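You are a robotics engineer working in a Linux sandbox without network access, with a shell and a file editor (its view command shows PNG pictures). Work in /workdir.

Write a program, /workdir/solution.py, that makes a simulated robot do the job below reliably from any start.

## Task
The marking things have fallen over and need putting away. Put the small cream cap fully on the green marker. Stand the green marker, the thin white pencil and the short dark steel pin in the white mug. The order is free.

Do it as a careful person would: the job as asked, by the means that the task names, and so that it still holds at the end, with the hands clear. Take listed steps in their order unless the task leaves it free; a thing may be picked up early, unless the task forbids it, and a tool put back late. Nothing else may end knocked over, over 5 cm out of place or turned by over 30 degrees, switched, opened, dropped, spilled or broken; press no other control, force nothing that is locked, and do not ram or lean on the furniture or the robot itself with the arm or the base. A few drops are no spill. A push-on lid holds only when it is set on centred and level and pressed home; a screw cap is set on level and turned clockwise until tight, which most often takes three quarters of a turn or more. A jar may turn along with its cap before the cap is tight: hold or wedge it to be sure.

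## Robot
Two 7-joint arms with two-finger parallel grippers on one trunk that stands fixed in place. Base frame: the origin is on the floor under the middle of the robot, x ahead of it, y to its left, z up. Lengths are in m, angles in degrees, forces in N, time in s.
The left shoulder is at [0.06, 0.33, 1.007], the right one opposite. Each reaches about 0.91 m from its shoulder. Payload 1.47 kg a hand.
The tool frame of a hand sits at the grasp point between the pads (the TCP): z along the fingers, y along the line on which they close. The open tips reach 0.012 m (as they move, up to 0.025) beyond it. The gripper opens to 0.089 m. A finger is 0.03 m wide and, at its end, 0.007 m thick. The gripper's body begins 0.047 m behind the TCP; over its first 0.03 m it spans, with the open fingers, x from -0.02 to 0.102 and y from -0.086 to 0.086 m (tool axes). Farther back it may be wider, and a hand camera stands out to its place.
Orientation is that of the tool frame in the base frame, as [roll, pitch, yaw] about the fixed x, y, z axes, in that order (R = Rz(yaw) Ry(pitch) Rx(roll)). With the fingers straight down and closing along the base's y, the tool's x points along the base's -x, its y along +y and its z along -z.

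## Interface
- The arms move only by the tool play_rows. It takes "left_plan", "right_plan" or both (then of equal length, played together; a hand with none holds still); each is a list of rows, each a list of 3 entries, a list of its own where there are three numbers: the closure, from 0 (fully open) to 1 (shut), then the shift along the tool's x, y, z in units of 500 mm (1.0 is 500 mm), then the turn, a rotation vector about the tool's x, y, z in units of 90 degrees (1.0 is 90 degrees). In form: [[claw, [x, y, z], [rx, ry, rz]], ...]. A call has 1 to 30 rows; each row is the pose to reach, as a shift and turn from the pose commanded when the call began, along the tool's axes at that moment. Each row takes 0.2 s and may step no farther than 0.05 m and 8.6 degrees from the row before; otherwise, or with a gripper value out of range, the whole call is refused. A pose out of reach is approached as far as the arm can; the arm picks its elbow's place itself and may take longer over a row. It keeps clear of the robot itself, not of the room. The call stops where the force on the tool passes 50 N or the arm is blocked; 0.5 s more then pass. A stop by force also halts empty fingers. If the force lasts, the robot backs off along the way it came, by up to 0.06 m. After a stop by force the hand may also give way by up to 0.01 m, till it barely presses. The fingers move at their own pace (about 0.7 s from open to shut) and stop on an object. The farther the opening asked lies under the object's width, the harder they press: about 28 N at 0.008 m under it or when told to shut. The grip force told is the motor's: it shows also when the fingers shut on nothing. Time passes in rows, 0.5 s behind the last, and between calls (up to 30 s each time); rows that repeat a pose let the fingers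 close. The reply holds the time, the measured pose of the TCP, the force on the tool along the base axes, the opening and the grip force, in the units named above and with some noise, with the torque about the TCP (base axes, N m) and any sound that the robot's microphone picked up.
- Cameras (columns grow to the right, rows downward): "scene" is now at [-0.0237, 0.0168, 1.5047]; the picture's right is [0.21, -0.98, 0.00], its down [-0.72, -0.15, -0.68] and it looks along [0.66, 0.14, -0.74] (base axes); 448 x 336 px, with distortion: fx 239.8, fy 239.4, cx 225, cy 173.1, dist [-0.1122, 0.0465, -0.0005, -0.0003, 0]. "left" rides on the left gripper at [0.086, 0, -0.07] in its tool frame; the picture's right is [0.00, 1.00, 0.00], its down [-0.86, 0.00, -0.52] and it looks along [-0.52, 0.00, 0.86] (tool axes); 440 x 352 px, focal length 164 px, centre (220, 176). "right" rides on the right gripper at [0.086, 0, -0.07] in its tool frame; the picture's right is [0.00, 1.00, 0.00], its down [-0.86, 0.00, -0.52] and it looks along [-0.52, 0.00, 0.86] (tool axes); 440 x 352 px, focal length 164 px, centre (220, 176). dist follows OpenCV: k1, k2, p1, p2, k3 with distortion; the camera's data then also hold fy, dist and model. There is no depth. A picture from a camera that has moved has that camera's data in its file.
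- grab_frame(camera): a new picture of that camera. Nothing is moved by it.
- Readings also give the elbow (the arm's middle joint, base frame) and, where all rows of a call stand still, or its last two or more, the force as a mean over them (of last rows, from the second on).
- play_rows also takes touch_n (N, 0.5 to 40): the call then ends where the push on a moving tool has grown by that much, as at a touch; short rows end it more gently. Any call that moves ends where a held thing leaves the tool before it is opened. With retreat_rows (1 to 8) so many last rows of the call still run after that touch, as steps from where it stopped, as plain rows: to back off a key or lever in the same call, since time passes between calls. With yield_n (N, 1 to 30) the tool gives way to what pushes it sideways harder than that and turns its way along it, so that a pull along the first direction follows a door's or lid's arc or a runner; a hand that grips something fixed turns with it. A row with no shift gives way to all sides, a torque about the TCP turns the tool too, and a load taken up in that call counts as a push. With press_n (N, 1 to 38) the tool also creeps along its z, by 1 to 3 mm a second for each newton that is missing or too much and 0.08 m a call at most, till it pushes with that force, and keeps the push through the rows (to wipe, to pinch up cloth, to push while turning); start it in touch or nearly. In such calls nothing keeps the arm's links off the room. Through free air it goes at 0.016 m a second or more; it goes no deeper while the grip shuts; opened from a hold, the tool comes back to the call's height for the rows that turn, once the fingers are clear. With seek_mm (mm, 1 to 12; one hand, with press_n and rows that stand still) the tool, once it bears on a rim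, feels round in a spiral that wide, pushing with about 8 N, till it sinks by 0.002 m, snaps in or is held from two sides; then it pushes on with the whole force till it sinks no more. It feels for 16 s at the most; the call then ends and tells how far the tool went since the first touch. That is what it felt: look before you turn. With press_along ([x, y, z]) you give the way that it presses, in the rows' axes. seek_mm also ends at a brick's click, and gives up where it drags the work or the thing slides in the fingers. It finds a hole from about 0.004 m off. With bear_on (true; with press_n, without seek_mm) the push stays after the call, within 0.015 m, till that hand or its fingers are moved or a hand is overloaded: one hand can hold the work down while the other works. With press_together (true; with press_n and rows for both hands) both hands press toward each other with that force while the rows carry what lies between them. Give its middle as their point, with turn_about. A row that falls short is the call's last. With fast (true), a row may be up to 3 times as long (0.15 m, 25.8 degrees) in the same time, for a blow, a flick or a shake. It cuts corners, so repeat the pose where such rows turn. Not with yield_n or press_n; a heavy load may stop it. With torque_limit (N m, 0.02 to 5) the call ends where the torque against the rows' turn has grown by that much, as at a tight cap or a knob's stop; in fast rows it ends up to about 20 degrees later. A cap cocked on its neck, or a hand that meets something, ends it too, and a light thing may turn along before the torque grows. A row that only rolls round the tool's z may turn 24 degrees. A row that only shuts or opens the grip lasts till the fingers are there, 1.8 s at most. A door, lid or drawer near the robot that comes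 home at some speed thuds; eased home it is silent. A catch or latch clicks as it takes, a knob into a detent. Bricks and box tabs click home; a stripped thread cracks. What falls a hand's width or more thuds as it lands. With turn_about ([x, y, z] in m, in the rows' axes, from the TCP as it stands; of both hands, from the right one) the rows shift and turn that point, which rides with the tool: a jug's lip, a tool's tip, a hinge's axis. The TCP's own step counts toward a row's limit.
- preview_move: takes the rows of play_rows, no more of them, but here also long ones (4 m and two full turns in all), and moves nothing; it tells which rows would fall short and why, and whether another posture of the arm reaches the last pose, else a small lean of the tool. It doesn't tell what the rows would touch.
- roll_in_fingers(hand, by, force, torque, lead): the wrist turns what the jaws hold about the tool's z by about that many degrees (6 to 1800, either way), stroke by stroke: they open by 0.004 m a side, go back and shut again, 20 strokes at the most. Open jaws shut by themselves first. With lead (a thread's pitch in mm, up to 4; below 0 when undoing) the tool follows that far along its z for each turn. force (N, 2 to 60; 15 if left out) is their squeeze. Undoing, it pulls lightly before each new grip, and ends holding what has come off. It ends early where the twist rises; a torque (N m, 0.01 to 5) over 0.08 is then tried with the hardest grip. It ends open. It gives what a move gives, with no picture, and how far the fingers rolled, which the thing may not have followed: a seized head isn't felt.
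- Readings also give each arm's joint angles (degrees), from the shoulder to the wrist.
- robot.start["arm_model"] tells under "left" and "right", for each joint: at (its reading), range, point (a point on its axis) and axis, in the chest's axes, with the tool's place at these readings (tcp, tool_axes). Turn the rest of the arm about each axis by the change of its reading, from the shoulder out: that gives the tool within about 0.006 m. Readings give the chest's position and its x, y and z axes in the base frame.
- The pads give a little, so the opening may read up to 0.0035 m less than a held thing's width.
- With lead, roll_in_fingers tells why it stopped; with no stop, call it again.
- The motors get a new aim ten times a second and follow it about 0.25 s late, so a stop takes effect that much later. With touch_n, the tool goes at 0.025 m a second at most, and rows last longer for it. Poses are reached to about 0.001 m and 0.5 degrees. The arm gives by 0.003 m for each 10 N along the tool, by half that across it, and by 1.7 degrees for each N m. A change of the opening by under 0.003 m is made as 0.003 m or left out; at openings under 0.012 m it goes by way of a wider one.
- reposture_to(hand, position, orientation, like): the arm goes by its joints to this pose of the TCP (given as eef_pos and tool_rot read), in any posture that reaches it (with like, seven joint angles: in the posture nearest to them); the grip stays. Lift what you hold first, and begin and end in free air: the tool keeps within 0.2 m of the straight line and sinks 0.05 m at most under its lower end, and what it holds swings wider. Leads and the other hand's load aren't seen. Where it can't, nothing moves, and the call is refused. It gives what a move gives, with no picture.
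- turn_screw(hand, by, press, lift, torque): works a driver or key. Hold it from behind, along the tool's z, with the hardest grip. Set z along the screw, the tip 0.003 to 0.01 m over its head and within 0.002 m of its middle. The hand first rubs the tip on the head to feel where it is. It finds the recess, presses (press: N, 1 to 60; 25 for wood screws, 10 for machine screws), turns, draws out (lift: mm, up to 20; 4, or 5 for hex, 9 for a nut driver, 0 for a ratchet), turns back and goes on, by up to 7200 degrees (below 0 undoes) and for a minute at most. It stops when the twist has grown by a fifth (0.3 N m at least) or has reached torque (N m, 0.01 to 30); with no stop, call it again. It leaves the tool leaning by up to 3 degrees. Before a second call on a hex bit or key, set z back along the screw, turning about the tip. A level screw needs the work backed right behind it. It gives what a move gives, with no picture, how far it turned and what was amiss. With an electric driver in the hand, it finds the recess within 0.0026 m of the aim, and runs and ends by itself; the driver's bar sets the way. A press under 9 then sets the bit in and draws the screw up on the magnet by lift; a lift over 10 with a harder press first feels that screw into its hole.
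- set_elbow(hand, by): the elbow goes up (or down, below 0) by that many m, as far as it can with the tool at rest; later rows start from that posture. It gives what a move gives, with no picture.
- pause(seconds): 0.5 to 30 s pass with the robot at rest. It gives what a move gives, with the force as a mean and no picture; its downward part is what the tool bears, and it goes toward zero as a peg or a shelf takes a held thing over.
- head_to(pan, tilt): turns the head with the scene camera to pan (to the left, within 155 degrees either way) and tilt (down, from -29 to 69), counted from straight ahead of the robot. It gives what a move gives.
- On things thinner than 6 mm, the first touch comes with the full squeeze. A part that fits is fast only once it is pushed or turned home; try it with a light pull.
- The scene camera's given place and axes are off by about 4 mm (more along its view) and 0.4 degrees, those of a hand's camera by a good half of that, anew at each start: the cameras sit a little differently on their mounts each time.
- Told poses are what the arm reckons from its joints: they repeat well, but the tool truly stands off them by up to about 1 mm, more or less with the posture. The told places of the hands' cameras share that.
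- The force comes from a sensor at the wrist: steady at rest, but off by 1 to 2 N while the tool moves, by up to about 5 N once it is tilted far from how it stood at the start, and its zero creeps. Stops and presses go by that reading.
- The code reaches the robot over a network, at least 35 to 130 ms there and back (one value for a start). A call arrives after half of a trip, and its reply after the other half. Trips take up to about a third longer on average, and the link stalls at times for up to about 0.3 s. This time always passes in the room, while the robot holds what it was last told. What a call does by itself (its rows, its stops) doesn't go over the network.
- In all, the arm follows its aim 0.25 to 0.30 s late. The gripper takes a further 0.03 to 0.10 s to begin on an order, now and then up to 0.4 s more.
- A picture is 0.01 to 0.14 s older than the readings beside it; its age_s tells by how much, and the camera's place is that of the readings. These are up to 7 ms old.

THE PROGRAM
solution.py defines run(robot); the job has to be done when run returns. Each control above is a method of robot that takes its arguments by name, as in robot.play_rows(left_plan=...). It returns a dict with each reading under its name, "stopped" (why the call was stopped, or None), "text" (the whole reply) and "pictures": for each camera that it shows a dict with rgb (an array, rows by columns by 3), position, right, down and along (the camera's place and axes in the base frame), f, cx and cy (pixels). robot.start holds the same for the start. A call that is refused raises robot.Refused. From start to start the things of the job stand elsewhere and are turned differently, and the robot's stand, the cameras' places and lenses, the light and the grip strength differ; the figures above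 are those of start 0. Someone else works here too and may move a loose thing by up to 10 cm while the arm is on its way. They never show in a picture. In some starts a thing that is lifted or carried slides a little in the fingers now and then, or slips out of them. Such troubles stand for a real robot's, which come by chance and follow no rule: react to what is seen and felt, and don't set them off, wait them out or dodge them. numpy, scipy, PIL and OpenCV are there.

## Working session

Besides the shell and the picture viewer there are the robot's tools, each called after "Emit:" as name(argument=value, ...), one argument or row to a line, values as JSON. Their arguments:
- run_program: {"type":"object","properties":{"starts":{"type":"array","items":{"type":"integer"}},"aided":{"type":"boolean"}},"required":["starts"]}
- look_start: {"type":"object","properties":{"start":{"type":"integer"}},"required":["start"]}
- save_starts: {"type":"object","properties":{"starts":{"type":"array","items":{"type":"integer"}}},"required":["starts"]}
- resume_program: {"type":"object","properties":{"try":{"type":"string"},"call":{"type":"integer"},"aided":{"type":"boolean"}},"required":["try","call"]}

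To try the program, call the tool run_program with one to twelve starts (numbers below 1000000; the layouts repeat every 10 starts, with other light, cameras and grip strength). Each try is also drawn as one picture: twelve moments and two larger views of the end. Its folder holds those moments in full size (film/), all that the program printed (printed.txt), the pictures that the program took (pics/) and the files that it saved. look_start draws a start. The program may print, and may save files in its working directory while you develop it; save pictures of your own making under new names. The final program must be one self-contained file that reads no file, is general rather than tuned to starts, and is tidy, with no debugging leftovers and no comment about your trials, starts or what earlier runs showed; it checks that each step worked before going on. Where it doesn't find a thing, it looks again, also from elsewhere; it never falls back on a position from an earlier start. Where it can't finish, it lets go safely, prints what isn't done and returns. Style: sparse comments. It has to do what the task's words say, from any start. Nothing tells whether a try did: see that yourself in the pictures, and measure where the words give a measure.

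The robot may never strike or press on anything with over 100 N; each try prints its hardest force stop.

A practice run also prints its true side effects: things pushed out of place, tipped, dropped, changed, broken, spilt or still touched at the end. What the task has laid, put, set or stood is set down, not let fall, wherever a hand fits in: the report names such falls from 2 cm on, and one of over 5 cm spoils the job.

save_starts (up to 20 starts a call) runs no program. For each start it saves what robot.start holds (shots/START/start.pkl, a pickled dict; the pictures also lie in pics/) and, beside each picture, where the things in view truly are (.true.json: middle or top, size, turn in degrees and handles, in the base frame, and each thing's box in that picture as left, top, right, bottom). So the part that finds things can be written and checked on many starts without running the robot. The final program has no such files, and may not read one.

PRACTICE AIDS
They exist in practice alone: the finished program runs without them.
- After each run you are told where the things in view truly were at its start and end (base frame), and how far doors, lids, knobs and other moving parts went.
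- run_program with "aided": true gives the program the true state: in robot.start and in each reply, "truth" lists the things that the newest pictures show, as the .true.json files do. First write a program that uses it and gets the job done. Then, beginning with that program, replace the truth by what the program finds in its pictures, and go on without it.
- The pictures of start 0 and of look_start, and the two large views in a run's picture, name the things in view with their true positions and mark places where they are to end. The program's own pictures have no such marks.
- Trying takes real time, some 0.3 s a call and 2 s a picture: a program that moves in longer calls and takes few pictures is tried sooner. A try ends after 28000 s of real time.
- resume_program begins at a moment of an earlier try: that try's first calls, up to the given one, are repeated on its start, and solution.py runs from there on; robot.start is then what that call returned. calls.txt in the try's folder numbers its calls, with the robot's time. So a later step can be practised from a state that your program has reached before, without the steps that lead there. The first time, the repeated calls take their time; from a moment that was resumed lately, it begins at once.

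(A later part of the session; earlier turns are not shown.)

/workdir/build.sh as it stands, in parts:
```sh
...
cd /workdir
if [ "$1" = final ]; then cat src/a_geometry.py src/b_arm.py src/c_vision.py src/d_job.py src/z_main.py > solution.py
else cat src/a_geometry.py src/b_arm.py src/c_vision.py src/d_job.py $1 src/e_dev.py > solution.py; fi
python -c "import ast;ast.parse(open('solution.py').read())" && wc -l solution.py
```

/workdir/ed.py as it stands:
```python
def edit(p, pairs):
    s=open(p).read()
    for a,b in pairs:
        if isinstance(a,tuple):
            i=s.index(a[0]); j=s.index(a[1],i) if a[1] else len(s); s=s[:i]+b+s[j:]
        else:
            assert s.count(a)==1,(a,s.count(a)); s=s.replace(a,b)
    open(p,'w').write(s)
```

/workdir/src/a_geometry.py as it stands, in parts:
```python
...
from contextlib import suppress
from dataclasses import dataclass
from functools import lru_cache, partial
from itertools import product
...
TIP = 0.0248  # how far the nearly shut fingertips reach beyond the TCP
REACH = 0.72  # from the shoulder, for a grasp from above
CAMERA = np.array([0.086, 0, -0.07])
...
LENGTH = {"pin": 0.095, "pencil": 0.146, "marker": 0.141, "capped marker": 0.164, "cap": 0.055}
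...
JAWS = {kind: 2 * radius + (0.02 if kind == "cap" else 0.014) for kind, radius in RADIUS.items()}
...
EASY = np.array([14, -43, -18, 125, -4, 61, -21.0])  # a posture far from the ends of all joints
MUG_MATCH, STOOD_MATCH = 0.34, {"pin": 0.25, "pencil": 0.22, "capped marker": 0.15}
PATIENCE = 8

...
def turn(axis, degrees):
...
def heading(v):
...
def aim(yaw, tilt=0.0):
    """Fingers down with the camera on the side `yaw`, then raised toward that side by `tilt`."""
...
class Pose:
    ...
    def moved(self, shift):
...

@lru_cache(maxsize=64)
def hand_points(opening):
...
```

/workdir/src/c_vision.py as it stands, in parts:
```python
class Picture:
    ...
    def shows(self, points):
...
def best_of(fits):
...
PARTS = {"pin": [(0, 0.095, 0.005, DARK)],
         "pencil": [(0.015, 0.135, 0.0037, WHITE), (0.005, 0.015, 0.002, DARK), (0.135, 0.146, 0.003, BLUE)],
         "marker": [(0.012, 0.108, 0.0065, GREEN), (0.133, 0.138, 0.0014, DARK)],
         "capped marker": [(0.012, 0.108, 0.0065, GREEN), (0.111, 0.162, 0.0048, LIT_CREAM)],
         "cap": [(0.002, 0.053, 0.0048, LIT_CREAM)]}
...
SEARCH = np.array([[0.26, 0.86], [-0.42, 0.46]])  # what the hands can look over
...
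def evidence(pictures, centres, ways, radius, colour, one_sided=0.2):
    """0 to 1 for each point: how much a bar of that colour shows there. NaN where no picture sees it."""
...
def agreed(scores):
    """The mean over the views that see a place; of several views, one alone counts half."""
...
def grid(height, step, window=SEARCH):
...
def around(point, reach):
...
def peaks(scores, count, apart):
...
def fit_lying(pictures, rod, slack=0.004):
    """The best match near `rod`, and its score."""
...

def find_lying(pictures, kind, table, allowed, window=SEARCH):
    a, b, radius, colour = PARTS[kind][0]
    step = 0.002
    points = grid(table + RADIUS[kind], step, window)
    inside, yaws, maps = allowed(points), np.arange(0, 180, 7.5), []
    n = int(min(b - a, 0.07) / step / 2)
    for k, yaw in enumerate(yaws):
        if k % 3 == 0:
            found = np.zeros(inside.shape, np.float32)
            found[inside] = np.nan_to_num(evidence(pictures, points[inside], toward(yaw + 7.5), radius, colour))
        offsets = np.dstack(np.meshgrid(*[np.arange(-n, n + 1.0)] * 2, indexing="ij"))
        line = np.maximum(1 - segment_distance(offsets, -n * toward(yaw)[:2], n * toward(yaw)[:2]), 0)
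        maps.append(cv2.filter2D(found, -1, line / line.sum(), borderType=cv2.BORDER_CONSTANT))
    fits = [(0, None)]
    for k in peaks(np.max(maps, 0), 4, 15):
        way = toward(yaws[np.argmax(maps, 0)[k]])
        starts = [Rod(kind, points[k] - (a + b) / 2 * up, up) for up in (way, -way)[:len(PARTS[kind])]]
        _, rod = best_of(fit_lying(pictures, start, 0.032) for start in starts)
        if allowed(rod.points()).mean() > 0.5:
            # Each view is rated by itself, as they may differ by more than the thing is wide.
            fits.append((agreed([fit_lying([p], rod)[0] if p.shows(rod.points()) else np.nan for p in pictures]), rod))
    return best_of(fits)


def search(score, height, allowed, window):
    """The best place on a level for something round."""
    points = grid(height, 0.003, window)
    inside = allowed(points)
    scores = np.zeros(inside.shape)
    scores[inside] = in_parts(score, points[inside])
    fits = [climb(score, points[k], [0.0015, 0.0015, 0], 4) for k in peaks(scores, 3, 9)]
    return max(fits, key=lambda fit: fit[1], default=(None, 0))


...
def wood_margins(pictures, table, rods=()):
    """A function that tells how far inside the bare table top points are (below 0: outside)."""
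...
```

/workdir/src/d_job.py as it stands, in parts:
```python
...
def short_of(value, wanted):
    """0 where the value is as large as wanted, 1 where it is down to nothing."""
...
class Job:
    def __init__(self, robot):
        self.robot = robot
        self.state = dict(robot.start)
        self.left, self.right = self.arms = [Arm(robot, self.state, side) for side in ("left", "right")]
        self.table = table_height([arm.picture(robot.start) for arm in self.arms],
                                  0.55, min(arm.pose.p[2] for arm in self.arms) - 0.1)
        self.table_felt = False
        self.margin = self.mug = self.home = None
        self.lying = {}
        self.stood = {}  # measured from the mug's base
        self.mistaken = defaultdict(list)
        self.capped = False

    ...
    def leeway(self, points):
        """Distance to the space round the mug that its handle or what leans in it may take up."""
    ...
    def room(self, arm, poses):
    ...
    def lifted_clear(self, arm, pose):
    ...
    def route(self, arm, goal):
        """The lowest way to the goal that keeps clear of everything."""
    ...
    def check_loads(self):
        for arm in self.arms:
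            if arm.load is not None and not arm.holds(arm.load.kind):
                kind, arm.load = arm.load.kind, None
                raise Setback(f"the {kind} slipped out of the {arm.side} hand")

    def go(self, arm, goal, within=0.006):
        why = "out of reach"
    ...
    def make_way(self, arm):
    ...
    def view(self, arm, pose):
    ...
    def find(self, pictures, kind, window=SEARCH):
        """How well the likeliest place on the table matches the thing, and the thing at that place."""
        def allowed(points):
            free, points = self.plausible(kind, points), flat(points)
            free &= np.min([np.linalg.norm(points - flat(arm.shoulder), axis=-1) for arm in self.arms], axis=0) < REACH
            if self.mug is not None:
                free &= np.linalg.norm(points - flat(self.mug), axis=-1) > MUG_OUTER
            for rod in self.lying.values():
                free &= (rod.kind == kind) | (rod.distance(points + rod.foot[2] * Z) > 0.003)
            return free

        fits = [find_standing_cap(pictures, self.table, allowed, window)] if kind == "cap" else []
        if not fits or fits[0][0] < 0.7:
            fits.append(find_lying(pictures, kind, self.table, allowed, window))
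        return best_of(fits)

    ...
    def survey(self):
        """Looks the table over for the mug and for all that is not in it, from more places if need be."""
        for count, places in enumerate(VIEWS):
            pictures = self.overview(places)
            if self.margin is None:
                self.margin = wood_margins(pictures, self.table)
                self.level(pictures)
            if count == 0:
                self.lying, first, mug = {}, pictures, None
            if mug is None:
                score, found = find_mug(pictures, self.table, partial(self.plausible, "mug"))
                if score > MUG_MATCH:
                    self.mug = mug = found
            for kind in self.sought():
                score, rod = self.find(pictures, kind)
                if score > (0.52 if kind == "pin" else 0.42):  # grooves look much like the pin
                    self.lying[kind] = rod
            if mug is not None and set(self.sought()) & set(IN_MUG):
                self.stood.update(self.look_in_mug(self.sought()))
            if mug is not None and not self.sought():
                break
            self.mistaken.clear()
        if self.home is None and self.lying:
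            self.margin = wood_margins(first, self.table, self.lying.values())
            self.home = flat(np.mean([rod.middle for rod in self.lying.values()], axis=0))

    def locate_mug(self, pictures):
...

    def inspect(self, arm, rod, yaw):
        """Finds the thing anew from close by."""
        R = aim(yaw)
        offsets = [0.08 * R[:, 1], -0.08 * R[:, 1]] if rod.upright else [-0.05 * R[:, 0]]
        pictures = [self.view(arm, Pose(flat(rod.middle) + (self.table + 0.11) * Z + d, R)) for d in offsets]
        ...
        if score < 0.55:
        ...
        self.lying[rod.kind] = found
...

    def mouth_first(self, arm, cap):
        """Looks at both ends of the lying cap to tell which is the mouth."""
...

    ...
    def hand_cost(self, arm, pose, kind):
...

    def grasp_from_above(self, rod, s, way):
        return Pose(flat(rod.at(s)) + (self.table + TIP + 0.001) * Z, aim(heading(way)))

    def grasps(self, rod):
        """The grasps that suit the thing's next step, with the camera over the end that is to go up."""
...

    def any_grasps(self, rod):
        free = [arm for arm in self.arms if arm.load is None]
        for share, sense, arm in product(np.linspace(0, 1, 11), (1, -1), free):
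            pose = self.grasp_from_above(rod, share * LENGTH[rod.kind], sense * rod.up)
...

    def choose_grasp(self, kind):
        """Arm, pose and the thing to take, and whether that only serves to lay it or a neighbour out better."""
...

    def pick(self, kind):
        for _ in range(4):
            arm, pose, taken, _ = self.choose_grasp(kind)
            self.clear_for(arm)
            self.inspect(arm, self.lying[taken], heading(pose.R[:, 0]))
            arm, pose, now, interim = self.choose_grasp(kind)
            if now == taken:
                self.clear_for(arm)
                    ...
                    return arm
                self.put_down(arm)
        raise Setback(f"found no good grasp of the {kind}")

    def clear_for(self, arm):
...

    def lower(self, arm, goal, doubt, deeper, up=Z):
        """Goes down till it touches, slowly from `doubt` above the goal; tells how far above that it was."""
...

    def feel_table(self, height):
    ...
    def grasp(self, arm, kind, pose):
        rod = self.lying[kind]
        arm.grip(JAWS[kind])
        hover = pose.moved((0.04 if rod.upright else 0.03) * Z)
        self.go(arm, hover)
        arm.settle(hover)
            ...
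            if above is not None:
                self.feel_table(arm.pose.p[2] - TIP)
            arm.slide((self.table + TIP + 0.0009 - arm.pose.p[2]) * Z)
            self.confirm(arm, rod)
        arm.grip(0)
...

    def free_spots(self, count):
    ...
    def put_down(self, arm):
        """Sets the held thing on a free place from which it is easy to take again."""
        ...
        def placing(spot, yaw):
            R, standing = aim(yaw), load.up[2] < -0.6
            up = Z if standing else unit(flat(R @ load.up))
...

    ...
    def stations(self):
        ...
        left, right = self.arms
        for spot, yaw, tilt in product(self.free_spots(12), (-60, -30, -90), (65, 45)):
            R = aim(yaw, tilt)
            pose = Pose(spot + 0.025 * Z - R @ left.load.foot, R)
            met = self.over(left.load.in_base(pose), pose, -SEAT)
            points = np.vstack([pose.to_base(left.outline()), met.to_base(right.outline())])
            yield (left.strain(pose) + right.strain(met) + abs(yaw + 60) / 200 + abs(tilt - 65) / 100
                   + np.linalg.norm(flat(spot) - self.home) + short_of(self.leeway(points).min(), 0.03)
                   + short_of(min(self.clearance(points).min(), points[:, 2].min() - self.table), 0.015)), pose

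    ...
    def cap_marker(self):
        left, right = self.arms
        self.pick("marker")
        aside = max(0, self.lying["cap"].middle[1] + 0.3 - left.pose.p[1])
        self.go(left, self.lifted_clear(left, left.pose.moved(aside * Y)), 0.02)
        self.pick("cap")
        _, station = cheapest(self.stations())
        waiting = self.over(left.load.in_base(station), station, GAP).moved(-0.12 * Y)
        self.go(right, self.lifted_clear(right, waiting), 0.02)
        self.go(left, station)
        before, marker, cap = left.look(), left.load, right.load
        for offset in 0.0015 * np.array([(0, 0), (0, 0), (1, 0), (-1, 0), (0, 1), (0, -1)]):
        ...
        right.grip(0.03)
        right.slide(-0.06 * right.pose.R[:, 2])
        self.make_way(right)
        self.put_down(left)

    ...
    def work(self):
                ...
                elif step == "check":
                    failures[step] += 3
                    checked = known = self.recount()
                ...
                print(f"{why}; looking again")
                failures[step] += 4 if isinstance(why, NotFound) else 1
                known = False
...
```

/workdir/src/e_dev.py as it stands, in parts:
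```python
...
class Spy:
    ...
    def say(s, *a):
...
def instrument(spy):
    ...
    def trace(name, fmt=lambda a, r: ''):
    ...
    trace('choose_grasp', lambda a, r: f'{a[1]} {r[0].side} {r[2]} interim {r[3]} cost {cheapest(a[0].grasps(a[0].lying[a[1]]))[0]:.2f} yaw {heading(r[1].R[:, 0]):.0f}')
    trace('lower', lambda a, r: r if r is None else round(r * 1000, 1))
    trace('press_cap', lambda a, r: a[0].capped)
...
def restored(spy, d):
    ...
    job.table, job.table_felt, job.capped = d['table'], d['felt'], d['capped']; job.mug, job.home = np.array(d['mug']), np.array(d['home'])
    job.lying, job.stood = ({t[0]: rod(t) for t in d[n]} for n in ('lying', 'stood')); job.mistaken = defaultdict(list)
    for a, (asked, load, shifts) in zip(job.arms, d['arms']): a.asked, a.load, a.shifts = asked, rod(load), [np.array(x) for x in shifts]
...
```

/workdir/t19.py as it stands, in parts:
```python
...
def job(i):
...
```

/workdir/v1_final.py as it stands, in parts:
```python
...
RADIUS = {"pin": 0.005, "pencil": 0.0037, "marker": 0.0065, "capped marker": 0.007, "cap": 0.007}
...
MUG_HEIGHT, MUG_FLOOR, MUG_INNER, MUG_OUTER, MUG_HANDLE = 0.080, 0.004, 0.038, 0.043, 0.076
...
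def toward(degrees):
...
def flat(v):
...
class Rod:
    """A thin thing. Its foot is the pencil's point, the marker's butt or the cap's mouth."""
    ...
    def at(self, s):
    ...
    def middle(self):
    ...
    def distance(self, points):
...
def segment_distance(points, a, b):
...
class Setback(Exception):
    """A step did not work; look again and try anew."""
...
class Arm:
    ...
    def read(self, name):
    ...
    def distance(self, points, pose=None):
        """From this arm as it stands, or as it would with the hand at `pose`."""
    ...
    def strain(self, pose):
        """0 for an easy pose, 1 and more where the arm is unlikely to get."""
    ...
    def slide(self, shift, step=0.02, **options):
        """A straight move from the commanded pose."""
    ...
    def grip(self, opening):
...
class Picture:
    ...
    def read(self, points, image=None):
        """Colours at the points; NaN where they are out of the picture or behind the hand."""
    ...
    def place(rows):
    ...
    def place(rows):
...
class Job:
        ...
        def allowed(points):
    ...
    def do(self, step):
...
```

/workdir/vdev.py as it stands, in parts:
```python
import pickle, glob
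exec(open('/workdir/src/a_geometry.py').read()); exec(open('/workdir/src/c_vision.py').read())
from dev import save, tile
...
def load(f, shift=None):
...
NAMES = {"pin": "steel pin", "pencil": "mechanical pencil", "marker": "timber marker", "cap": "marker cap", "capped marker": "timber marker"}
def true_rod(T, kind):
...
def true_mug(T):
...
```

```bash
cd /workdir; for r in runs/049_*; do echo "== $r"; grep -E "(find_lying|find_standing_cap) find (cap|n=)|SETBACK|mouth_sign" $r/log.txt | sed -E 's/find_lying find/L/; s/find_standing_cap find/S/' | cut -c1-110 | awk '{print}' | tail -n +3 | head -34; done | cut -c1-100 > /tmp/o.txt; grep -A34 -E "221|225|229" /tmp/o.txt | head -150; tail -5 runs/049_start224/log.txt
```

```text
== runs/049_start221
[50] S n=6 0.20 err [ 45.1 205.3  19. ] tilt 87 hd 0/-80
[50] L cap n=6 0.61 err [136.8 176.5  -1.5] tilt 87 hd 7/-80
[64] S n=1 0.00 
[64] L cap n=1 0.00 
[64] SETBACK pick the cap is not where it seemed to be
[87] S n=6 0.19 err [ 40.4 197.   19.8] tilt 87 hd 0/-80
[87] L cap n=6 0.76 err [ 1.6  1.5 -0.7] tilt 87 hd 9/-80
[102] S n=1 0.39 err [ 39.2 -91.9  19.9] tilt 87 hd 0/-80
[102] L cap n=1 0.97 err [ 1.   0.5 -0.6] tilt 87 hd 11/-80
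[104] mouth_sign mouth_first -0.17 hd 11
[106] mouth_sign mouth_first 0.00 hd -169
[118] SETBACK grasp the right hand did not get there (out of reach)
[143] S n=6 0.18 err [ 40.6 320.   19.9] tilt 87 hd 0/-80
[143] L cap n=6 0.55 err [ 92.5 177.6  -0.6] tilt 87 hd 5/-80
[159] S n=1 0.00 
[159] L cap n=1 0.00 
[159] SETBACK pick the cap is not where it seemed to be
[182] S n=6 0.19 err [ 44.5 206.   19.9] tilt 87 hd 0/-80
[182] L cap n=6 0.77 err [ 1.3  1.4 -0.6] tilt 87 hd 8/-80
[197] S n=1 0.25 err [-32.9  -9.5  19.7] tilt 87 hd 0/-80
[197] L cap n=1 0.59 err [ 2.   0.3 -0.8] tilt 87 hd 7/-80
[199] mouth_sign mouth_first -0.14 hd 7
[201] mouth_sign mouth_first 0.00 hd -173
== runs/049_start222
[48] S n=6 0.21 err [100.3 -55.1  12.5] tilt 107 hd 0/96
[48] L cap n=6 0.56 err [207.  222.4  -8. ] tilt 107 hd 1/96
[64] S n=1 0.29 err [105.5 233.9  13.9] tilt 107 hd 0/96
[64] L cap n=1 0.28 err [113.3 178.2  -6.6] tilt 107 hd 5/96
[64] SETBACK pick the cap is not where it seemed to be
[87] S n=6 0.21 err [246.2 238.4  13.9] tilt 107 hd 0/96
[87] L cap n=6 0.46 err [102.3 459.6  -6.6] tilt 107 hd -1/96
[101] S n=1 0.00 
[101] L cap n=1 0.00 
[101] SETBACK pick the cap is not where it seemed to be
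--
== runs/049_start225
[48] S n=6 0.39 err [-65.2 -37.7  18.5] tilt 90 hd 0/24
[48] L cap n=6 0.65 err [ 41.8 239.2  -2. ] tilt 90 hd 6/24
[64] S n=1 0.17 err [-69.9 189.6  20.8] tilt 90 hd 0/24
[64] L cap n=1 0.00 
[64] SETBACK pick the cap is not where it seemed to be
[87] S n=6 0.39 err [-65.4 -37.7  20.8] tilt 90 hd 0/24
[87] L cap n=6 0.58 err [91.   6.5  0.3] tilt 90 hd 96/24
[101] S n=1 0.23 err [  94.1 -128.4   20.9] tilt 90 hd 0/24
[101] L cap n=1 0.95 err [2.6 0.7 0.4] tilt 90 hd 24/24
[101] SETBACK pick the cap has moved
[124] S n=6 0.39 err [-65.6 -37.9  20.9] tilt 90 hd 0/24
[124] L cap n=6 0.60 err [90.8  5.3  0.4] tilt 90 hd 95/24
[138] S n=1 0.23 err [ 8.4 -5.7 20.6] tilt 90 hd 0/24
[138] L cap n=1 0.69 err [4.1 2.6 0.1] tilt 90 hd 28/24
[138] SETBACK pick the cap has moved
[161] S n=6 0.38 err [-65.6 -37.9  20.6] tilt 90 hd 0/24
[161] L cap n=6 0.60 err [91.4  4.   0.1] tilt 90 hd 96/24
[177] S n=1 0.21 err [  92.7 -124.1   20.8] tilt 90 hd 0/24
[177] L cap n=1 0.94 err [2.2 0.7 0.3] tilt 90 hd 24/24
[177] SETBACK pick the cap has moved
[200] S n=6 0.39 err [-65.4 -38.3  20.8] tilt 90 hd 0/24
[200] L cap n=6 0.60 err [91.1  3.3  0.3] tilt 90 hd 96/24
[216] S n=1 0.20 err [   5.9 -102.6   20.7] tilt 90 hd 0/24
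[216] L cap n=1 0.94 err [1.8 0.5 0.2] tilt 90 hd 24/24
[216] SETBACK pick the cap has moved
[239] S n=6 0.39 err [-65.7 -37.4  20.7] tilt 90 hd 0/24
[239] L cap n=6 0.59 err [92.2  3.8  0.2] tilt 90 hd 92/24
[254] S n=1 0.22 err [105.8  22.1  20.6] tilt 90 hd 0/24
[254] L cap n=1 0.96 err [2.3 0.3 0.1] tilt 90 hd 23/24
[254] SETBACK pick the cap has moved
[277] S n=6 0.39 err [-65.7 -37.6  20.6] tilt 90 hd 0/24
[277] L cap n=6 0.61 err [91.4  3.3  0.1] tilt 90 hd 95/24
[291] S n=1 0.20 err [   7.9 -109.5   20.5] tilt 90 hd 0/24
[291] L cap n=1 0.95 err [1.9 0.4 0. ] tilt 90 hd 23/24
--
[197] L cap n=6 0.54 err [119.8 229.   -0.5] tilt 90 hd 4/31
[212] S n=1 0.27 err [ 31.1 137.4  20. ] tilt 90 hd 0/31
[212] L cap n=1 0.37 err [ 26.8 187.4  -0.5] tilt 90 hd 7/31
[212] SETBACK pick the cap is not where it seemed to be
[234] S n=6 0.26 err [ 88.9 424.6  20. ] tilt 90 hd 0/30
[234] L cap n=6 0.53 err [ 1.4  0.5 -0.5] tilt 90 hd 29/30
[248] S n=1 0.35 err [ 81.9 -43.   20.2] tilt 90 hd 0/30
[248] L cap n=1 0.97 err [-1.9 -0.6 -0.3] tilt 90 hd 32/30
[250] mouth_sign mouth_first 0.38 hd 32
[252] mouth_sign mouth_first 0.00 hd -148
== runs/049_start228
[50] S n=6 0.29 err [  86.9 -149.9   18.5] tilt 87 hd 0/-56
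[50] L cap n=6 0.74 err [ 3.2  2.2 -2. ] tilt 87 hd 33/-56
[83] S n=1 0.32 err [  83.2 -123.9   19.4] tilt 87 hd 0/-56
[83] L cap n=1 0.92 err [ 1.4 -0.4 -1.1] tilt 87 hd 32/-56
[85] mouth_sign mouth_first -0.17 hd 32
[87] mouth_sign mouth_first 0.00 hd -148
[104] S n=1 0.29 err [ 69.8 120.6  20.8] tilt 87 hd 0/90
[104] L cap n=1 0.88 err [-2.2 -0.8  0.3] tilt 87 hd 1/90
[106] mouth_sign mouth_first 0.62 hd 1
[108] mouth_sign mouth_first -0.26 hd -179
== runs/049_start229
[49] S n=6 0.25 err [-170.4    4.3   12. ] tilt 106 hd 0/97
[49] L cap n=6 0.52 err [218.5 222.9  -8.5] tilt 106 hd 5/97
[63] S n=1 0.30 err [113.6 234.2  13.8] tilt 106 hd 0/97
[63] L cap n=1 0.37 err [118.  199.3  -6.7] tilt 106 hd 3/97
[63] SETBACK pick the cap is not where it seemed to be
[86] S n=6 0.24 err [106.1 -52.9  13.8] tilt 106 hd 0/97
[86] L cap n=6 0.63 err [ 0.3  3.2 -6.7] tilt 106 hd 97/97
[93] SETBACK grasp the marker has moved
[110] S n=6 0.22 err [106.9 -53.6  13.8] tilt 106 hd 0/97
[110] L cap n=6 0.62 err [ 0.5  1.4 -6.7] tilt 106 hd 97/97
[142] S n=1 0.18 err [-47.8  87.1   1.8] tilt 139 hd 0/71
[142] L cap n=1 0.31 err [ -4.8 -51.8 -18.7] tilt 139 hd 4/71
[142] SETBACK pick the cap is not where it seemed to be
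[166] S n=6 0.23 err [109.9 -36.    1.8] tilt 139 hd 0/71
[166] L cap n=6 0.44 err [ 84.  476.1 -18.7] tilt 139 hd 2/71
[181] S n=1 0.00 
[181] L cap n=1 0.00 
[181] SETBACK pick the cap is not where it seemed to be
[204] S n=6 0.23 err [109.7 -34.5   1.8] tilt 139 hd 0/71
[204] L cap n=6 0.39 err [120.  241.7 -18.7] tilt 139 hd 4/71
[214] S n=4 0.23 err [113.3 -35.2   1.8] tilt 139 hd 0/71
[214] L cap n=4 0.58 err [220.8 238.7 -18.7] tilt 139 hd 3/71
[230] S n=1 0.22 err [115.5 243.7   1.8] tilt 139 hd 0/71
[230] L cap n=1 0.33 err [124.3 240.  -18.7] tilt 139 hd -3/71
[230] SETBACK pick the cap is not where it seemed to be
[253] S n=6 0.23 err [109.7 -35.2   1.8] tilt 139 hd 0/71
[253] L cap n=6 0.43 err [ 66.5 477.2 -18.7] tilt 139 hd 2/71
[267] S n=1 0.00 
[267] L cap n=1 0.00 
[267] SETBACK pick the cap is not where it seemed to be
[290] S n=6 0.33 err [-24.4  19.9  19.9] tilt 90 hd 0/124
[290] L cap n=6 0.67 err [-1.1  1.3 -0.6] tilt 90 hd 125/124
[304] S n=1 0.20 err [121.1 -50.5  19.9] tilt 90 hd 0/124
[304] L cap n=1 0.92 err [-1.   1.7 -0.6] tilt 90 hd 126/124
  File "solution.py", line 814, in check_loads
    raise Setback(f"the {kind} slipped out of the {arm.side} hand")
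<run_path>.Setback: the cap slipped out of the right hand

[29] END {'marker': (90, 0.869), 'mug': (0, 0.87), 'pencil': (90, 0.87), 'pin': (90, 0.869), 'cap': (90, 0.868)} low 1.244 cpu 18 time 65.5
```

```bash
cd /workdir; cp -r src src_v1; python - <<'E'
from ed import edit
edit('src/c_vision.py', [
(('def find_lying(', 'def search('),
'''def body_evidence(pictures, rods, kind, points, way):
    """How much the thing's main part shows at these points, away from the given rods."""
    found = np.nan_to_num(evidence(pictures, points, way, *PARTS[kind][0][2:]))
    return found * np.all([rod.distance(points) > 0.012 for rod in rods], axis=0)


def find_lying(pictures, kind, table, allowed, decoy, window=SEARCH):
    """`decoy` tells how much the table itself looks like the thing, as its grooves and edges do."""
    a, b = PARTS[kind][0][:2]
    step = 0.002
    points = grid(table + RADIUS[kind], step, window)
    inside, yaws, maps = allowed(points), np.arange(0, 180, 7.5), []
    n = int(min(b - a, 0.07) / step / 2)
    for k, yaw in enumerate(yaws):
        if k % 3 == 0:
            found, where = np.zeros(inside.shape, np.float32), (kind, points[inside], toward(yaw + 7.5))
            found[inside] = body_evidence(pictures, [], *where) - decoy(*where)
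        offsets = np.dstack(np.meshgrid(*[np.arange(-n, n + 1.0)] * 2, indexing="ij"))
        line = np.maximum(1 - segment_distance(offsets, -n * toward(yaw)[:2], n * toward(yaw)[:2]), 0)
        maps.append(cv2.filter2D(found, -1, line / line.sum(), borderType=cv2.BORDER_CONSTANT))
    fits = [(0, None)]
    for k in peaks(np.max(maps, 0), 6, 15):
        way = toward(yaws[np.argmax(maps, 0)[k]])
        starts = [Rod(kind, points[k] - (a + b) / 2 * up, up) for up in (way, -way)[:len(PARTS[kind])]]
        _, rod = best_of(fit_lying(pictures, start, 0.032) for start in starts)
        if allowed(rod.points()).mean() > 0.5:
            # Each view is rated by itself, as they may differ by more than the thing is wide.
            score = agreed([fit_lying([p], rod)[0] if p.shows(rod.points()) else np.nan for p in pictures])
            fits.append((score - max(0, np.mean(decoy(kind, rod.at(np.linspace(a, b, 20)), rod.up)) - 0.15), rod))
    return best_of(fits)


'''),
])
E
cat > /tmp/ev.py <<'E'
import sys,time,re
sys.path.insert(0,'/workdir')
from vdev import *
import itertools
pat,kinds=sys.argv[1],sys.argv[2].split(',')
for run in sorted(glob.glob('runs/'+pat)):
    fs=sorted(glob.glob(run+'/p*_*.pkl'))
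    groups=[(t,list(g)) for t,g in itertools.groupby(fs,key=lambda f:f.split('/')[-1][5:-4]) if t in('overview','inspect')]
    d0=[load(f) for f in groups[0][1]]; first=[d['P'] for d in d0]
    rods=[Rod(k,*v) for k,v in load(groups[1][1][0])['rods'].items()]
    mg=wood_margins(first,0.87,rods); decoy=partial(body_evidence,first,rods); seen=set()
    for tag,g in groups[1:]:
        ds=[load(f) for f in g]
        if tag=='overview': ds=ds[:6]
        else: ds=ds[-1:]
        d=ds[-1]; T=d['truth']; P=[x['P'] for x in ds]
        for kind in kinds:
            t=T.get(NAMES[kind])
            if t is None or (kind=='cap' and t['tilt']<45): continue
            c=np.array(t['centre']); others=[Rod(k,*v) for k,v in d['rods'].items() if k!=kind]
            if tag=='overview':
                others=[true_rod(T,k) for k in ('marker','pencil','pin') if NAMES[k]!=NAMES[kind] and T[NAMES[k]]['centre'][2]<0.89]; win=SEARCH
            else:
                near=min(d['rods'],key=lambda k:np.linalg.norm(flat(Rod(k,*d['rods'][k]).middle-P[0].eye)))
                if near!=kind: continue
                win=around(Rod(kind,*d['rods'][kind]).middle,0.13)
            key=(tag,kind,tuple(c.round(2)),None if tag=='overview' else tuple(win.round(2)[:,0]))
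            if key in seen: continue
            seen.add(key)
            def al(p):
                f=mg(p)>-0.02; p=flat(p)
                f&=np.minimum(np.linalg.norm(p-[0.06,0.33,0],axis=-1),np.linalg.norm(p-[0.06,-0.33,0],axis=-1))<0.8
                f&=np.linalg.norm(p-flat(true_mug(T)),axis=-1)>MUG_OUTER
                for r in others: f&=r.distance(p+r.foot[2]*Z)>0.003
                return f
            fits=[]
            bo=best_of
            def spy(x):
                if isinstance(x,list): fits.extend(x)
                return bo(x)
            find_lying.__globals__['best_of']=spy
            find_lying(P,kind,d['table'],al,decoy,win); find_lying.__globals__['best_of']=bo
            ok=lambda r:np.linalg.norm(flat(r.middle-c))<0.02
            tr=max([s for s,r in fits if r and ok(r)],default=0); fs_,fr=max([(s,r) for s,r in fits if r and not ok(r)],default=(0,None),key=lambda x:x[0])
            print(g[0][5:],kind,'true %.2f false %.2f'%(tr,fs_),c,t['tilt'],'' if fr is None else fr.middle[:2].round(2),'<<<' if (tr<0.45 and c[2]<0.89 and tag=='overview') or fs_>0.38 else '',flush=True)
E
(timeout 570 python /tmp/ev.py '049_start22[0-3]' cap > /tmp/e1.txt 2>&1 &  timeout 570 python /tmp/ev.py '049_start22[5-9]' cap > /tmp/e2.txt 2>&1; wait); cat /tmp/e1.txt /tmp/e2.txt
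```

```text
049_start220/p010_overview.pkl cap true 0.68 false 0.21 [0.463 0.055 0.877] 90 [0.37 0.26] 
049_start220/p022_inspect.pkl cap true 0.93 false 0.40 [0.463 0.055 0.877] 90 [0.36 0.04] <<<
049_start221/p010_overview.pkl cap true 0.52 false 0.19 [0.61  0.13  0.878] 87 [0.55 0.  ] 
049_start221/p026_inspect.pkl cap true 0.65 false 0.37 [0.61  0.13  0.878] 87 [0.53 0.02] 
049_start222/p010_overview.pkl cap true 0.55 false 0.33 [ 0.497 -0.013  0.884] 107 [ 0.8 -0.2] 
049_start222/p039_inspect.pkl cap true 0.77 false 0.21 [ 0.497 -0.013  0.884] 107 [0.39 0.08] 
049_start222/p042_inspect.pkl cap true 0.81 false 0.40 [ 0.464 -0.012  0.877] 90 [ 0.48 -0.08] <<<
049_start222/p043_overview.pkl cap true 0.58 false 0.29 [ 0.464 -0.012  0.877] 90 [0.82 0.15] 
049_start223/p010_overview.pkl cap true 0.73 false 0.27 [0.495 0.055 0.878] 87 [0.45 0.35] 
049_start223/p024_inspect.pkl cap true 0.92 false 0.28 [0.485 0.03  0.878] 87 [0.41 0.04] 
049_start223/p029_inspect.pkl cap true 0.92 false 0.28 [0.486 0.03  0.878] 87 [0.56 0.  ] 
049_start225/p010_overview.pkl cap true 0.53 false 0.20 [0.616 0.067 0.877] 90 [0.43 0.  ] 
049_start225/p029_inspect.pkl cap true 0.95 false 0.00 [0.616 0.067 0.877] 90  
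049_start226/p010_overview.pkl cap true 0.69 false 0.18 [ 0.401 -0.054  0.877] 90 [ 0.51 -0.05] 
049_start226/p019_inspect.pkl cap true 0.95 false 0.41 [ 0.401 -0.054  0.877] 90 [ 0.33 -0.03] <<<
049_start227/p010_overview.pkl cap true 0.63 false 0.24 [0.565 0.02  0.878] 90 [0.75 0.26] 
049_start227/p019_inspect.pkl cap true 0.83 false 0.34 [0.565 0.02  0.878] 90 [ 0.53 -0.03] 
049_start227/p027_overview.pkl cap true 0.58 false 0.25 [0.56  0.029 0.878] 90 [0.75 0.26] 
049_start227/p063_inspect.pkl cap true 0.77 false 0.22 [0.56  0.026 0.878] 90 [0.44 0.02] 
049_start227/p066_inspect.pkl cap true 0.97 false 0.36 [0.564 0.025 0.878] 90 [ 0.53 -0.04] 
049_start228/p010_overview.pkl cap true 0.74 false 0.35 [0.511 0.13  0.878] 87 [0.71 0.26] 
049_start228/p022_inspect.pkl cap true 0.92 false 0.56 [0.511 0.13  0.878] 87 [0.54 0.23] <<<
049_start228/p027_inspect.pkl cap true 0.88 false 0.54 [0.511 0.106 0.878] 87 [0.47 0.23] <<<
049_start229/p010_overview.pkl cap true 0.62 false 0.37 [ 0.491 -0.015  0.884] 106 [0.85 0.34] 
049_start229/p040_inspect.pkl cap true 0.27 false 0.29 [ 0.488 -0.033  0.896] 139 [ 0.48 -0.08] 
049_start229/p041_overview.pkl cap true 0.21 false 0.29 [ 0.488 -0.033  0.896] 139 [0.85 0.33] 
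049_start229/p075_overview.pkl cap true 0.67 false 0.31 [ 0.473 -0.012  0.878] 90 [0.85 0.33] 
```

```bash
cd /workdir; (timeout 570 python /tmp/ev.py '040_start*' pin > /tmp/e1.txt 2>&1 &  timeout 570 python /tmp/ev.py '041_start*' pin,pencil > /tmp/e2.txt 2>&1; wait); cat /tmp/e1.txt /tmp/e2.txt | awk '{print}' | cut -c1-130
```

```text
040_start51/p010_inspect.pkl pin true 0.95 false 0.00 [ 0.548 -0.01   0.875] 90  
040_start51/p013_overview.pkl pin true 0.72 false 0.18 [ 0.547 -0.01   0.875] 90 [ 0.28 -0.11] 
040_start51/p100_overview.pkl pin true 0.76 false 0.18 [0.533 0.008 0.875] 90 [ 0.28 -0.09] 
040_start51/p117_inspect.pkl pin true 0.89 false 0.28 [0.533 0.008 0.875] 90 [0.4 0. ] 
040_start51/p120_overview.pkl pin true 0.91 false 0.21 [0.712 0.035 0.875] 90 [0.54 0.29] 
040_start51/p126_inspect.pkl pin true 0.86 false 0.57 [0.712 0.035 0.875] 90 [ 0.7  -0.11] <<<
040_start52/p010_inspect.pkl pin true 0.91 false 0.00 [ 0.498 -0.11   0.875] 90  
040_start52/p029_overview.pkl pin true 0.00 false 0.29 [0.718 0.065 0.92 ] 20 [0.8  0.07] 
040_start53/p009_overview.pkl pin true 0.92 false 0.00 [ 0.547 -0.01   0.875] 90  
040_start53/p018_inspect.pkl pin true 0.93 false 0.00 [ 0.547 -0.01   0.875] 90  
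040_start64/p010_inspect.pkl pin true 0.95 false 0.00 [ 0.498 -0.06   0.875] 90  
040_start64/p025_overview.pkl pin true 0.93 false 0.11 [ 0.569 -0.021  0.875] 90 [0.47 0.09] 
040_start64/p031_inspect.pkl pin true 0.94 false 0.00 [ 0.569 -0.021  0.875] 90 [0.48 0.03] 
040_start64/p034_overview.pkl pin true 0.00 false 0.15 [ 0.644 -0.009  0.916] 161 [ 0.66 -0.03] 
040_start65/p010_inspect.pkl pin true 0.95 false 0.00 [ 0.447 -0.01   0.875] 90  
040_start65/p018_overview.pkl pin true 0.69 false 0.00 [ 0.447 -0.01   0.875] 90 [0.29 0.03] 
040_start65/p035_inspect.pkl pin true 0.62 false 0.33 [ 0.409 -0.021  0.875] 90 [ 0.29 -0.04] 
040_start65/p046_overview.pkl pin true 0.70 false 0.27 [0.515 0.011 0.875] 90 [0.44 0.29] 
040_start65/p052_inspect.pkl pin true 0.75 false 0.00 [0.515 0.011 0.875] 90  
040_start66/p010_inspect.pkl pin true 0.89 false 0.34 [ 0.498 -0.06   0.875] 90 [ 0.63 -0.04] 
040_start66/p020_overview.pkl pin true 0.72 false 0.00 [0.44  0.03  0.875] 90  
040_start66/p026_inspect.pkl pin true 0.94 false 0.00 [0.44  0.03  0.875] 90  
040_start66/p040_overview.pkl pin true 0.00 false 0.19 [ 0.647 -0.075  0.915] 144 [ 0.75 -0.12] 
040_start67/p010_inspect.pkl pin true 0.93 false 0.00 [ 0.547 -0.06   0.875] 90  
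040_start67/p030_overview.pkl pin true 0.00 false 0.27 [0.74  0.028 0.921] 17 [0.45 0.24] 
040_start68/p010_inspect.pkl pin true 0.90 false 0.00 [ 0.497 -0.06   0.875] 90  
040_start68/p019_overview.pkl pin true 0.71 false 0.30 [ 0.499 -0.059  0.875] 90 [0.44 0.24] 
040_start68/p042_overview.pkl pin true 0.00 false 0.28 [ 0.707 -0.107  0.921] 18 [0.82 0.13] 
040_start69/p010_inspect.pkl pin true 0.96 false 0.16 [ 0.497 -0.11   0.875] 90 [ 0.56 -0.25] 
040_start69/p016_overview.pkl pin true 0.90 false 0.57 [ 0.497 -0.11   0.875] 90 [ 0.82 -0.18] <<<
040_start69/p055_overview.pkl pin true 0.00 false 0.00 [ 0.632 -0.217  0.921] 163  
040_start72/p010_inspect.pkl pin true 0.92 false 0.00 [ 0.497 -0.11   0.875] 90  
040_start72/p026_overview.pkl pin true 0.86 false 0.00 [ 0.497 -0.11   0.875] 90  
040_start72/p047_overview.pkl pin true 0.00 false 0.00 [0.718 0.061 0.921] 13  
041_start200/p010_inspect.pkl pin true 0.95 false 0.00 [ 0.498 -0.06   0.875] 90  
041_start200/p023_inspect.pkl pencil true 0.90 false 0.00 [0.493 0.039 0.874] 90  
041_start201/p010_inspect.pkl pin true 0.93 false 0.00 [ 0.547 -0.01   0.875] 90  
041_start201/p023_inspect.pkl pencil true 0.90 false 0.00 [0.543 0.089 0.874] 90  
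041_start202/p010_inspect.pkl pin true 0.95 false 0.00 [ 0.498 -0.11   0.875] 90  
041_start202/p025_inspect.pkl pencil true 0.89 false 0.00 [ 0.493 -0.011  0.874] 90  
041_start203/p010_inspect.pkl pin true 0.94 false 0.00 [ 0.547 -0.01   0.875] 90  
041_start203/p013_overview.pkl pin true 0.89 false 0.00 [ 0.547 -0.01   0.875] 90  
041_start203/p013_overview.pkl pencil true 0.82 false 0.00 [0.543 0.089 0.874] 90  
041_start203/p027_inspect.pkl pencil true 0.72 false 0.19 [0.543 0.089 0.874] 90 [0.55 0.01] 
041_start203/p044_overview.pkl pin true 0.89 false 0.12 [0.546 0.002 0.875] 90 [0.53 0.14] 
041_start203/p050_inspect.pkl pin true 0.92 false 0.15 [0.546 0.002 0.875] 90 [0.56 0.08] 
041_start203/p067_overview.pkl pin true 0.00 false 0.26 [0.735 0.045 0.921] 162 [ 0.79 -0.03] 
041_start203/p067_overview.pkl pencil true 0.00 false 0.00 [ 0.728 -0.009  0.946] 7  
041_start204/p010_inspect.pkl pin true 0.93 false 0.00 [ 0.497 -0.06   0.875] 90  
041_start204/p021_overview.pkl pin true 0.92 false 0.00 [ 0.571 -0.011  0.875] 90  
041_start204/p021_overview.pkl pencil true 0.81 false 0.00 [0.493 0.039 0.874] 90  
041_start204/p027_inspect.pkl pin true 0.97 false 0.00 [ 0.571 -0.011  0.875] 90 [0.44 0.1 ] 
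041_start204/p034_inspect.pkl pencil true 0.90 false 0.00 [0.493 0.039 0.874] 90  
041_start204/p036_overview.pkl pin true 0.00 false 0.21 [ 0.711 -0.023  0.921] 163 [ 0.82 -0.13] 
041_start204/p036_overview.pkl pencil true 0.80 false 0.00 [ 0.555 -0.003  0.874] 90  
041_start204/p042_inspect.pkl pencil true 0.88 false 0.00 [ 0.555 -0.003  0.874] 90  
041_start204/p045_inspect.pkl pencil true 0.86 false 0.00 [ 0.511 -0.019  0.874] 90  
041_start205/p010_inspect.pkl pin true 0.97 false 0.14 [ 0.447 -0.01   0.875] 90 [ 0.53 -0.07] 
041_start205/p023_inspect.pkl pencil true 0.88 false 0.00 [0.443 0.089 0.874] 90  
041_start205/p025_overview.pkl pin true 0.00 false 0.27 [ 0.588 -0.034  0.921] 162 [0.52 0.29] 
041_start205/p025_overview.pkl pencil true 0.78 false 0.00 [0.408 0.03  0.874] 90  
041_start205/p031_inspect.pkl pencil true 0.89 false 0.28 [0.408 0.03  0.874] 90 [0.29 0.05] 
041_start206/p010_inspect.pkl pin true 0.90 false 0.31 [ 0.498 -0.06   0.875] 90 [ 0.62 -0.03] 
041_start206/p020_overview.pkl pin true 0.88 false 0.00 [ 0.451 -0.133  0.875] 90  
041_start206/p020_overview.pkl pencil true 0.81 false 0.00 [0.493 0.039 0.874] 90  
041_start206/p026_inspect.pkl pin true 0.96 false 0.23 [ 0.451 -0.133  0.875] 90 [ 0.33 -0.18] 
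041_start206/p033_inspect.pkl pencil true 0.89 false 0.00 [0.493 0.039 0.874] 90  
041_start207/p010_inspect.pkl pin true 0.93 false 0.00 [ 0.547 -0.06   0.875] 90  
041_start207/p019_overview.pkl pin true 0.94 false 0.20 [ 0.563 -0.047  0.875] 90 [0.58 0.09] 
041_start207/p019_overview.pkl pencil true 0.77 false 0.00 [0.543 0.039 0.874] 90  
041_start207/p025_inspect.pkl pin true 0.88 false 0.00 [ 0.563 -0.047  0.875] 90  
041_start207/p027_overview.pkl pin true 0.88 false 0.19 [0.496 0.007 0.875] 90 [0.58 0.09] 
041_start207/p033_inspect.pkl pin true 0.86 false 0.00 [0.496 0.007 0.875] 90  
041_start207/p040_inspect.pkl pencil true 0.87 false 0.00 [0.543 0.039 0.874] 90  
041_start207/p043_inspect.pkl pencil true 0.87 false 0.00 [ 0.533 -0.02   0.874] 90  
041_start208/p010_inspect.pkl pin true 0.95 false 0.00 [ 0.497 -0.06   0.875] 90  
041_start208/p020_overview.pkl pin true 0.88 false 0.16 [ 0.49  -0.156  0.875] 90 [ 0.29 -0.04] 
041_start208/p020_overview.pkl pencil true 0.78 false 0.00 [0.493 0.039 0.874] 90  
041_start208/p026_inspect.pkl pin true 0.93 false 0.00 [ 0.49  -0.156  0.875] 90  
041_start208/p033_inspect.pkl pencil true 0.89 false 0.00 [0.493 0.039 0.874] 90  
041_start209/p020_inspect.pkl pin true 0.96 false 0.00 [ 0.498 -0.11   0.875] 90  
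041_start209/p027_inspect.pkl pencil true 0.89 false 0.00 [ 0.493 -0.011  0.874] 90  
041_start210/p010_inspect.pkl pin true 0.93 false 0.00 [ 0.497 -0.06   0.875] 90  
041_start210/p030_inspect.pkl pencil true 0.90 false 0.00 [0.493 0.039 0.874] 90  
041_start210/p032_overview.pkl pin true 0.00 false 0.00 [ 0.703 -0.1    0.921] 163  
041_start210/p032_overview.pkl pencil true 0.84 false 0.00 [0.444 0.001 0.874] 90  
041_start210/p038_inspect.pkl pencil true 0.90 false 0.17 [0.444 0.001 0.874] 90 [ 0.34 -0.04] 
041_start211/p010_inspect.pkl pin true 0.92 false 0.00 [ 0.547 -0.01   0.875] 90  
041_start211/p029_overview.pkl pin true 0.94 false 0.25 [0.584 0.033 0.875] 90 [0.54 0.29] 
041_start211/p029_overview.pkl pencil true 0.81 false 0.00 [0.543 0.089 0.874] 90  
041_start211/p035_inspect.pkl pin true 0.95 false 0.00 [0.584 0.033 0.875] 90  
041_start211/p042_inspect.pkl pencil true 0.90 false 0.00 [0.543 0.089 0.874] 90  
```

```bash
cd /workdir; python - <<'E'
from ed import edit
edit('src/a_geometry.py', [
('REACH = 0.72  # from the shoulder, for a grasp from above','REACH = 0.82  # from the shoulder, for a grasp on the table'),
('MUG_MATCH, STOOD_MATCH = 0.34, {','MATCH, MUG_MATCH, STOOD_MATCH = 0.42, 0.34, {'),
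('PATIENCE = 8','PATIENCE = 12'),
('''@lru_cache(maxsize=64)''','''def tip_depth(R):
    """How far below the TCP the lowest corner of the nearly shut fingers is."""
    return -TIP * R[2, 2] + 0.015 * abs(R[2, 0])


@lru_cache(maxsize=64)'''),
])
edit('src/d_job.py', [
('''        self.margin = self.mug = self.home = None
''','''        self.margin = self.mug = self.home = None
        self.decoy = lambda kind, points, way: 0
'''),
('find_lying(pictures, kind, self.table, allowed, window))','find_lying(pictures, kind, self.table, allowed, self.decoy, window))'),
('''                if score > (0.52 if kind == "pin" else 0.42):  # grooves look much like the pin
''','''                if score > MATCH:
'''),
('''            self.margin = wood_margins(first, self.table, self.lying.values())
            self.home = flat(np.mean([rod.middle for rod in self.lying.values()], axis=0))
''','''            rods = [replace(rod) for rod in self.lying.values()]
            self.margin, self.decoy = wood_margins(first, self.table, rods), partial(body_evidence, first, rods)
            self.home = flat(np.mean([rod.middle for rod in rods], axis=0))
'''),
(('    def inspect(self','    def mouth_first'),'''    def inspect(self, arm, rod, R):
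        """Finds the thing anew from close by; tells whether it was about where it was thought to be."""
        R = aim(heading(R[:, 0])) if rod.upright else R
        offsets = [0.08 * R[:, 1], -0.08 * R[:, 1]] if rod.upright else [-0.05 * flat(R[:, 0])]
        pictures = [self.view(arm, Pose(flat(rod.middle) + (self.table + 0.11) * Z + d, R)) for d in offsets]
        score, found = self.find(pictures, rod.kind, around(rod.middle, 0.13))
        there = score > MATCH and np.linalg.norm(found.middle - rod.middle) < 0.03 and found.upright == rod.upright
        if not there and score < 0.6:
            self.mistaken[rod.kind].append(rod.middle)
            raise Setback(f"the {rod.kind} is not where it seemed to be")
        self.lying[rod.kind] = self.mouth_first(arm, found) if there and rod.kind == "cap" and not rod.upright else found
        return there

'''),
(('    def grasp_from_above','    def grasps'),'''    def grasp_from_above(self, rod, s, way, tilt=0):
        R = aim(heading(way), tilt)
        return Pose(flat(rod.at(s) - TIP * R[:, 2]) + (self.table + tip_depth(R) + 0.001) * Z, R)

'''),
(('        for share, sense, arm in product(','    def choose_grasp'),'''        for share, sense, tilt, arm in product(np.linspace(0, 1, 11), (1, -1), (0, 20, 40), free):
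            if tilt == 0 or 0.25 < share < 0.75:  # leaning fingers reach farther, but hold with a corner only
                pose = self.grasp_from_above(rod, share * LENGTH[rod.kind], sense * rod.up, tilt)
                yield self.hand_cost(arm, pose, rod.kind) + 0.4 * abs(share - 0.5) + tilt / 120, arm, pose

'''),
(('    def pick(self','    def lower(self'),'''    def pick(self, kind, keep=True):
        """Takes the thing, after laying it or its neighbours out better if need be; without `keep`, only the latter."""
        for _ in range(6):
            arm, pose, taken, interim = self.choose_grasp(kind)
            if not keep and not interim:
                return None
            self.clear_for(arm, pose.p)
            if not self.inspect(arm, self.lying[taken], pose.R):
                continue
            arm, pose, now, interim = self.choose_grasp(kind)
            if now == taken and (keep or interim):
                self.clear_for(arm, pose.p)
                self.grasp(arm, taken, pose)
                if not interim:
                    return arm
                self.put_down(arm)
        raise Setback(f"found no good grasp of the {kind}")

    def clear_for(self, arm, place):
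        """Takes the other hand out of the way; with a load it stays low over the table."""
        other = self.other(arm)
        if other.load is None:
            self.make_way(other)
        elif other is self.left and other.pose.p[1] < place[1] + 0.28:
            aside = other.pose.moved((place[1] + 0.3 - other.pose.p[1]) * Y)
            self.go(other, self.lifted_clear(other, aside), 0.02)

'''),
('''                self.feel_table(arm.pose.p[2] - TIP)
            arm.slide((self.table + TIP + 0.0009 - arm.pose.p[2]) * Z)
''','''                self.feel_table(arm.pose.p[2] - tip_depth(pose.R))
            arm.slide((self.table + tip_depth(pose.R) + 0.0009 - arm.pose.p[2]) * Z)
'''),
('''            arm.grip(JAWS[kind])
            raise Setback(f"the {kind} was not where''','''            arm.grip(JAWS[kind])
            self.mistaken[kind].append(rod.middle)
            raise Setback(f"the {kind} was not where'''),
('load.up[2] < -0.6','load.up[2] < -0.8'),
('''        load = arm.load

        def placing''','''        load = arm.load
        self.clear_for(arm, self.home)

        def placing'''),
('''                self.clear_for(arm)
                self.put_down(arm)

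    def undone''','''                self.put_down(arm)

    def undone'''),
('''        self.pick("marker")
        aside = max(0, self.lying["cap"].middle[1] + 0.3 - left.pose.p[1])
        self.go(left, self.lifted_clear(left, left.pose.moved(aside * Y)), 0.02)
        self.pick("cap")
''','''        self.pick("cap", keep=False)
        self.pick("marker")
        self.pick("cap")
'''),
('''            self.go(right, self.lifted_clear(right, waiting), 0.02)
            raise Setback("the cap did not go on")''','''            self.go(right, self.lifted_clear(right, waiting), 0.02)
            left.slide(0.04 * Z)  # the marker may have slid down to the table
            raise Setback("the cap did not go on")'''),
('''        right.slide(-0.06 * right.pose.R[:, 2])
        self.make_way(right)
''','''        right.slide(-0.06 * right.pose.R[:, 2])
'''),
(('        for spot, yaw, tilt in product(self.free_spots(12)','            pose = Pose(spot + 0.025'),
'''        if right.load.up[2] < -0.8:  # the right hand comes down along the marker
            turns = [(aim(yaw, tilt), abs(yaw + 60) / 200 + abs(tilt - 65) / 100)
                     for yaw, tilt in product((-60, -30, -90), (65, 45))]
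        else:  # the hands come from its two sides
            turns = [(aim(yaw, tilt) @ turn(X, 45), abs(yaw) / 200 + abs(tilt - 30) / 100)
                     for yaw, tilt in product((0, -25, 25), (30, 45))]
        for spot, (R, cost) in product(self.free_spots(12), turns):
'''),
('''            yield (left.strain(pose) + right.strain(met) + abs(yaw + 60) / 200 + abs(tilt - 65) / 100
                   + np.linalg.norm(flat(spot) - self.home) + short_of(self.leeway(points).min(), 0.03)
''','''            yield (cost + left.strain(pose) + right.strain(met) + np.linalg.norm(flat(spot) - self.home)
                   + short_of(self.leeway(points).min(), 0.03)
'''),
('failures[step] += 3','failures[step] += 4'),
('failures[step] += 4 if isinstance(why, NotFound) else 1','failures[step] += 6 if isinstance(why, NotFound) else 1'),
])
edit('src/a_geometry.py', [('from dataclasses import dataclass\n','from dataclasses import dataclass, replace\n')])
edit('src/e_dev.py', [
("    trace('lower',", """    route = Job.route
    def route2(job, arm, goal):
        way = route(job, arm, goal); start = arm.pose
        r = job.room(arm, [p for a, b in zip([start] + way, way) for p in arm.line(a, b, 0.012)]).min(1)
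        if r[3] < 0.012 or min(r[0], r[2]) < -0.001: spy.say('TIGHT', arm.side, sys._getframe(2).f_code.co_name, np.round(r * 1000), 'start', np.round(job.room(arm, [start]).min(1) * 1000), 'goal', np.round(job.room(arm, [goal]).min(1) * 1000))
        return way
    Job.route = route2
    trace('lower',"""),
("job.mistaken = defaultdict(list)","job.mistaken = defaultdict(list); job.decoy = lambda *a: 0"),
])
E
python - <<'E'
exec(open('/workdir/src/a_geometry.py').read())
R=aim(0,30)@turn(X,45); print(R.round(2))
E
```

```text
[[ 0.87  0.35  0.35]
 [ 0.   -0.71  0.71]
 [ 0.5  -0.61 -0.61]]
```

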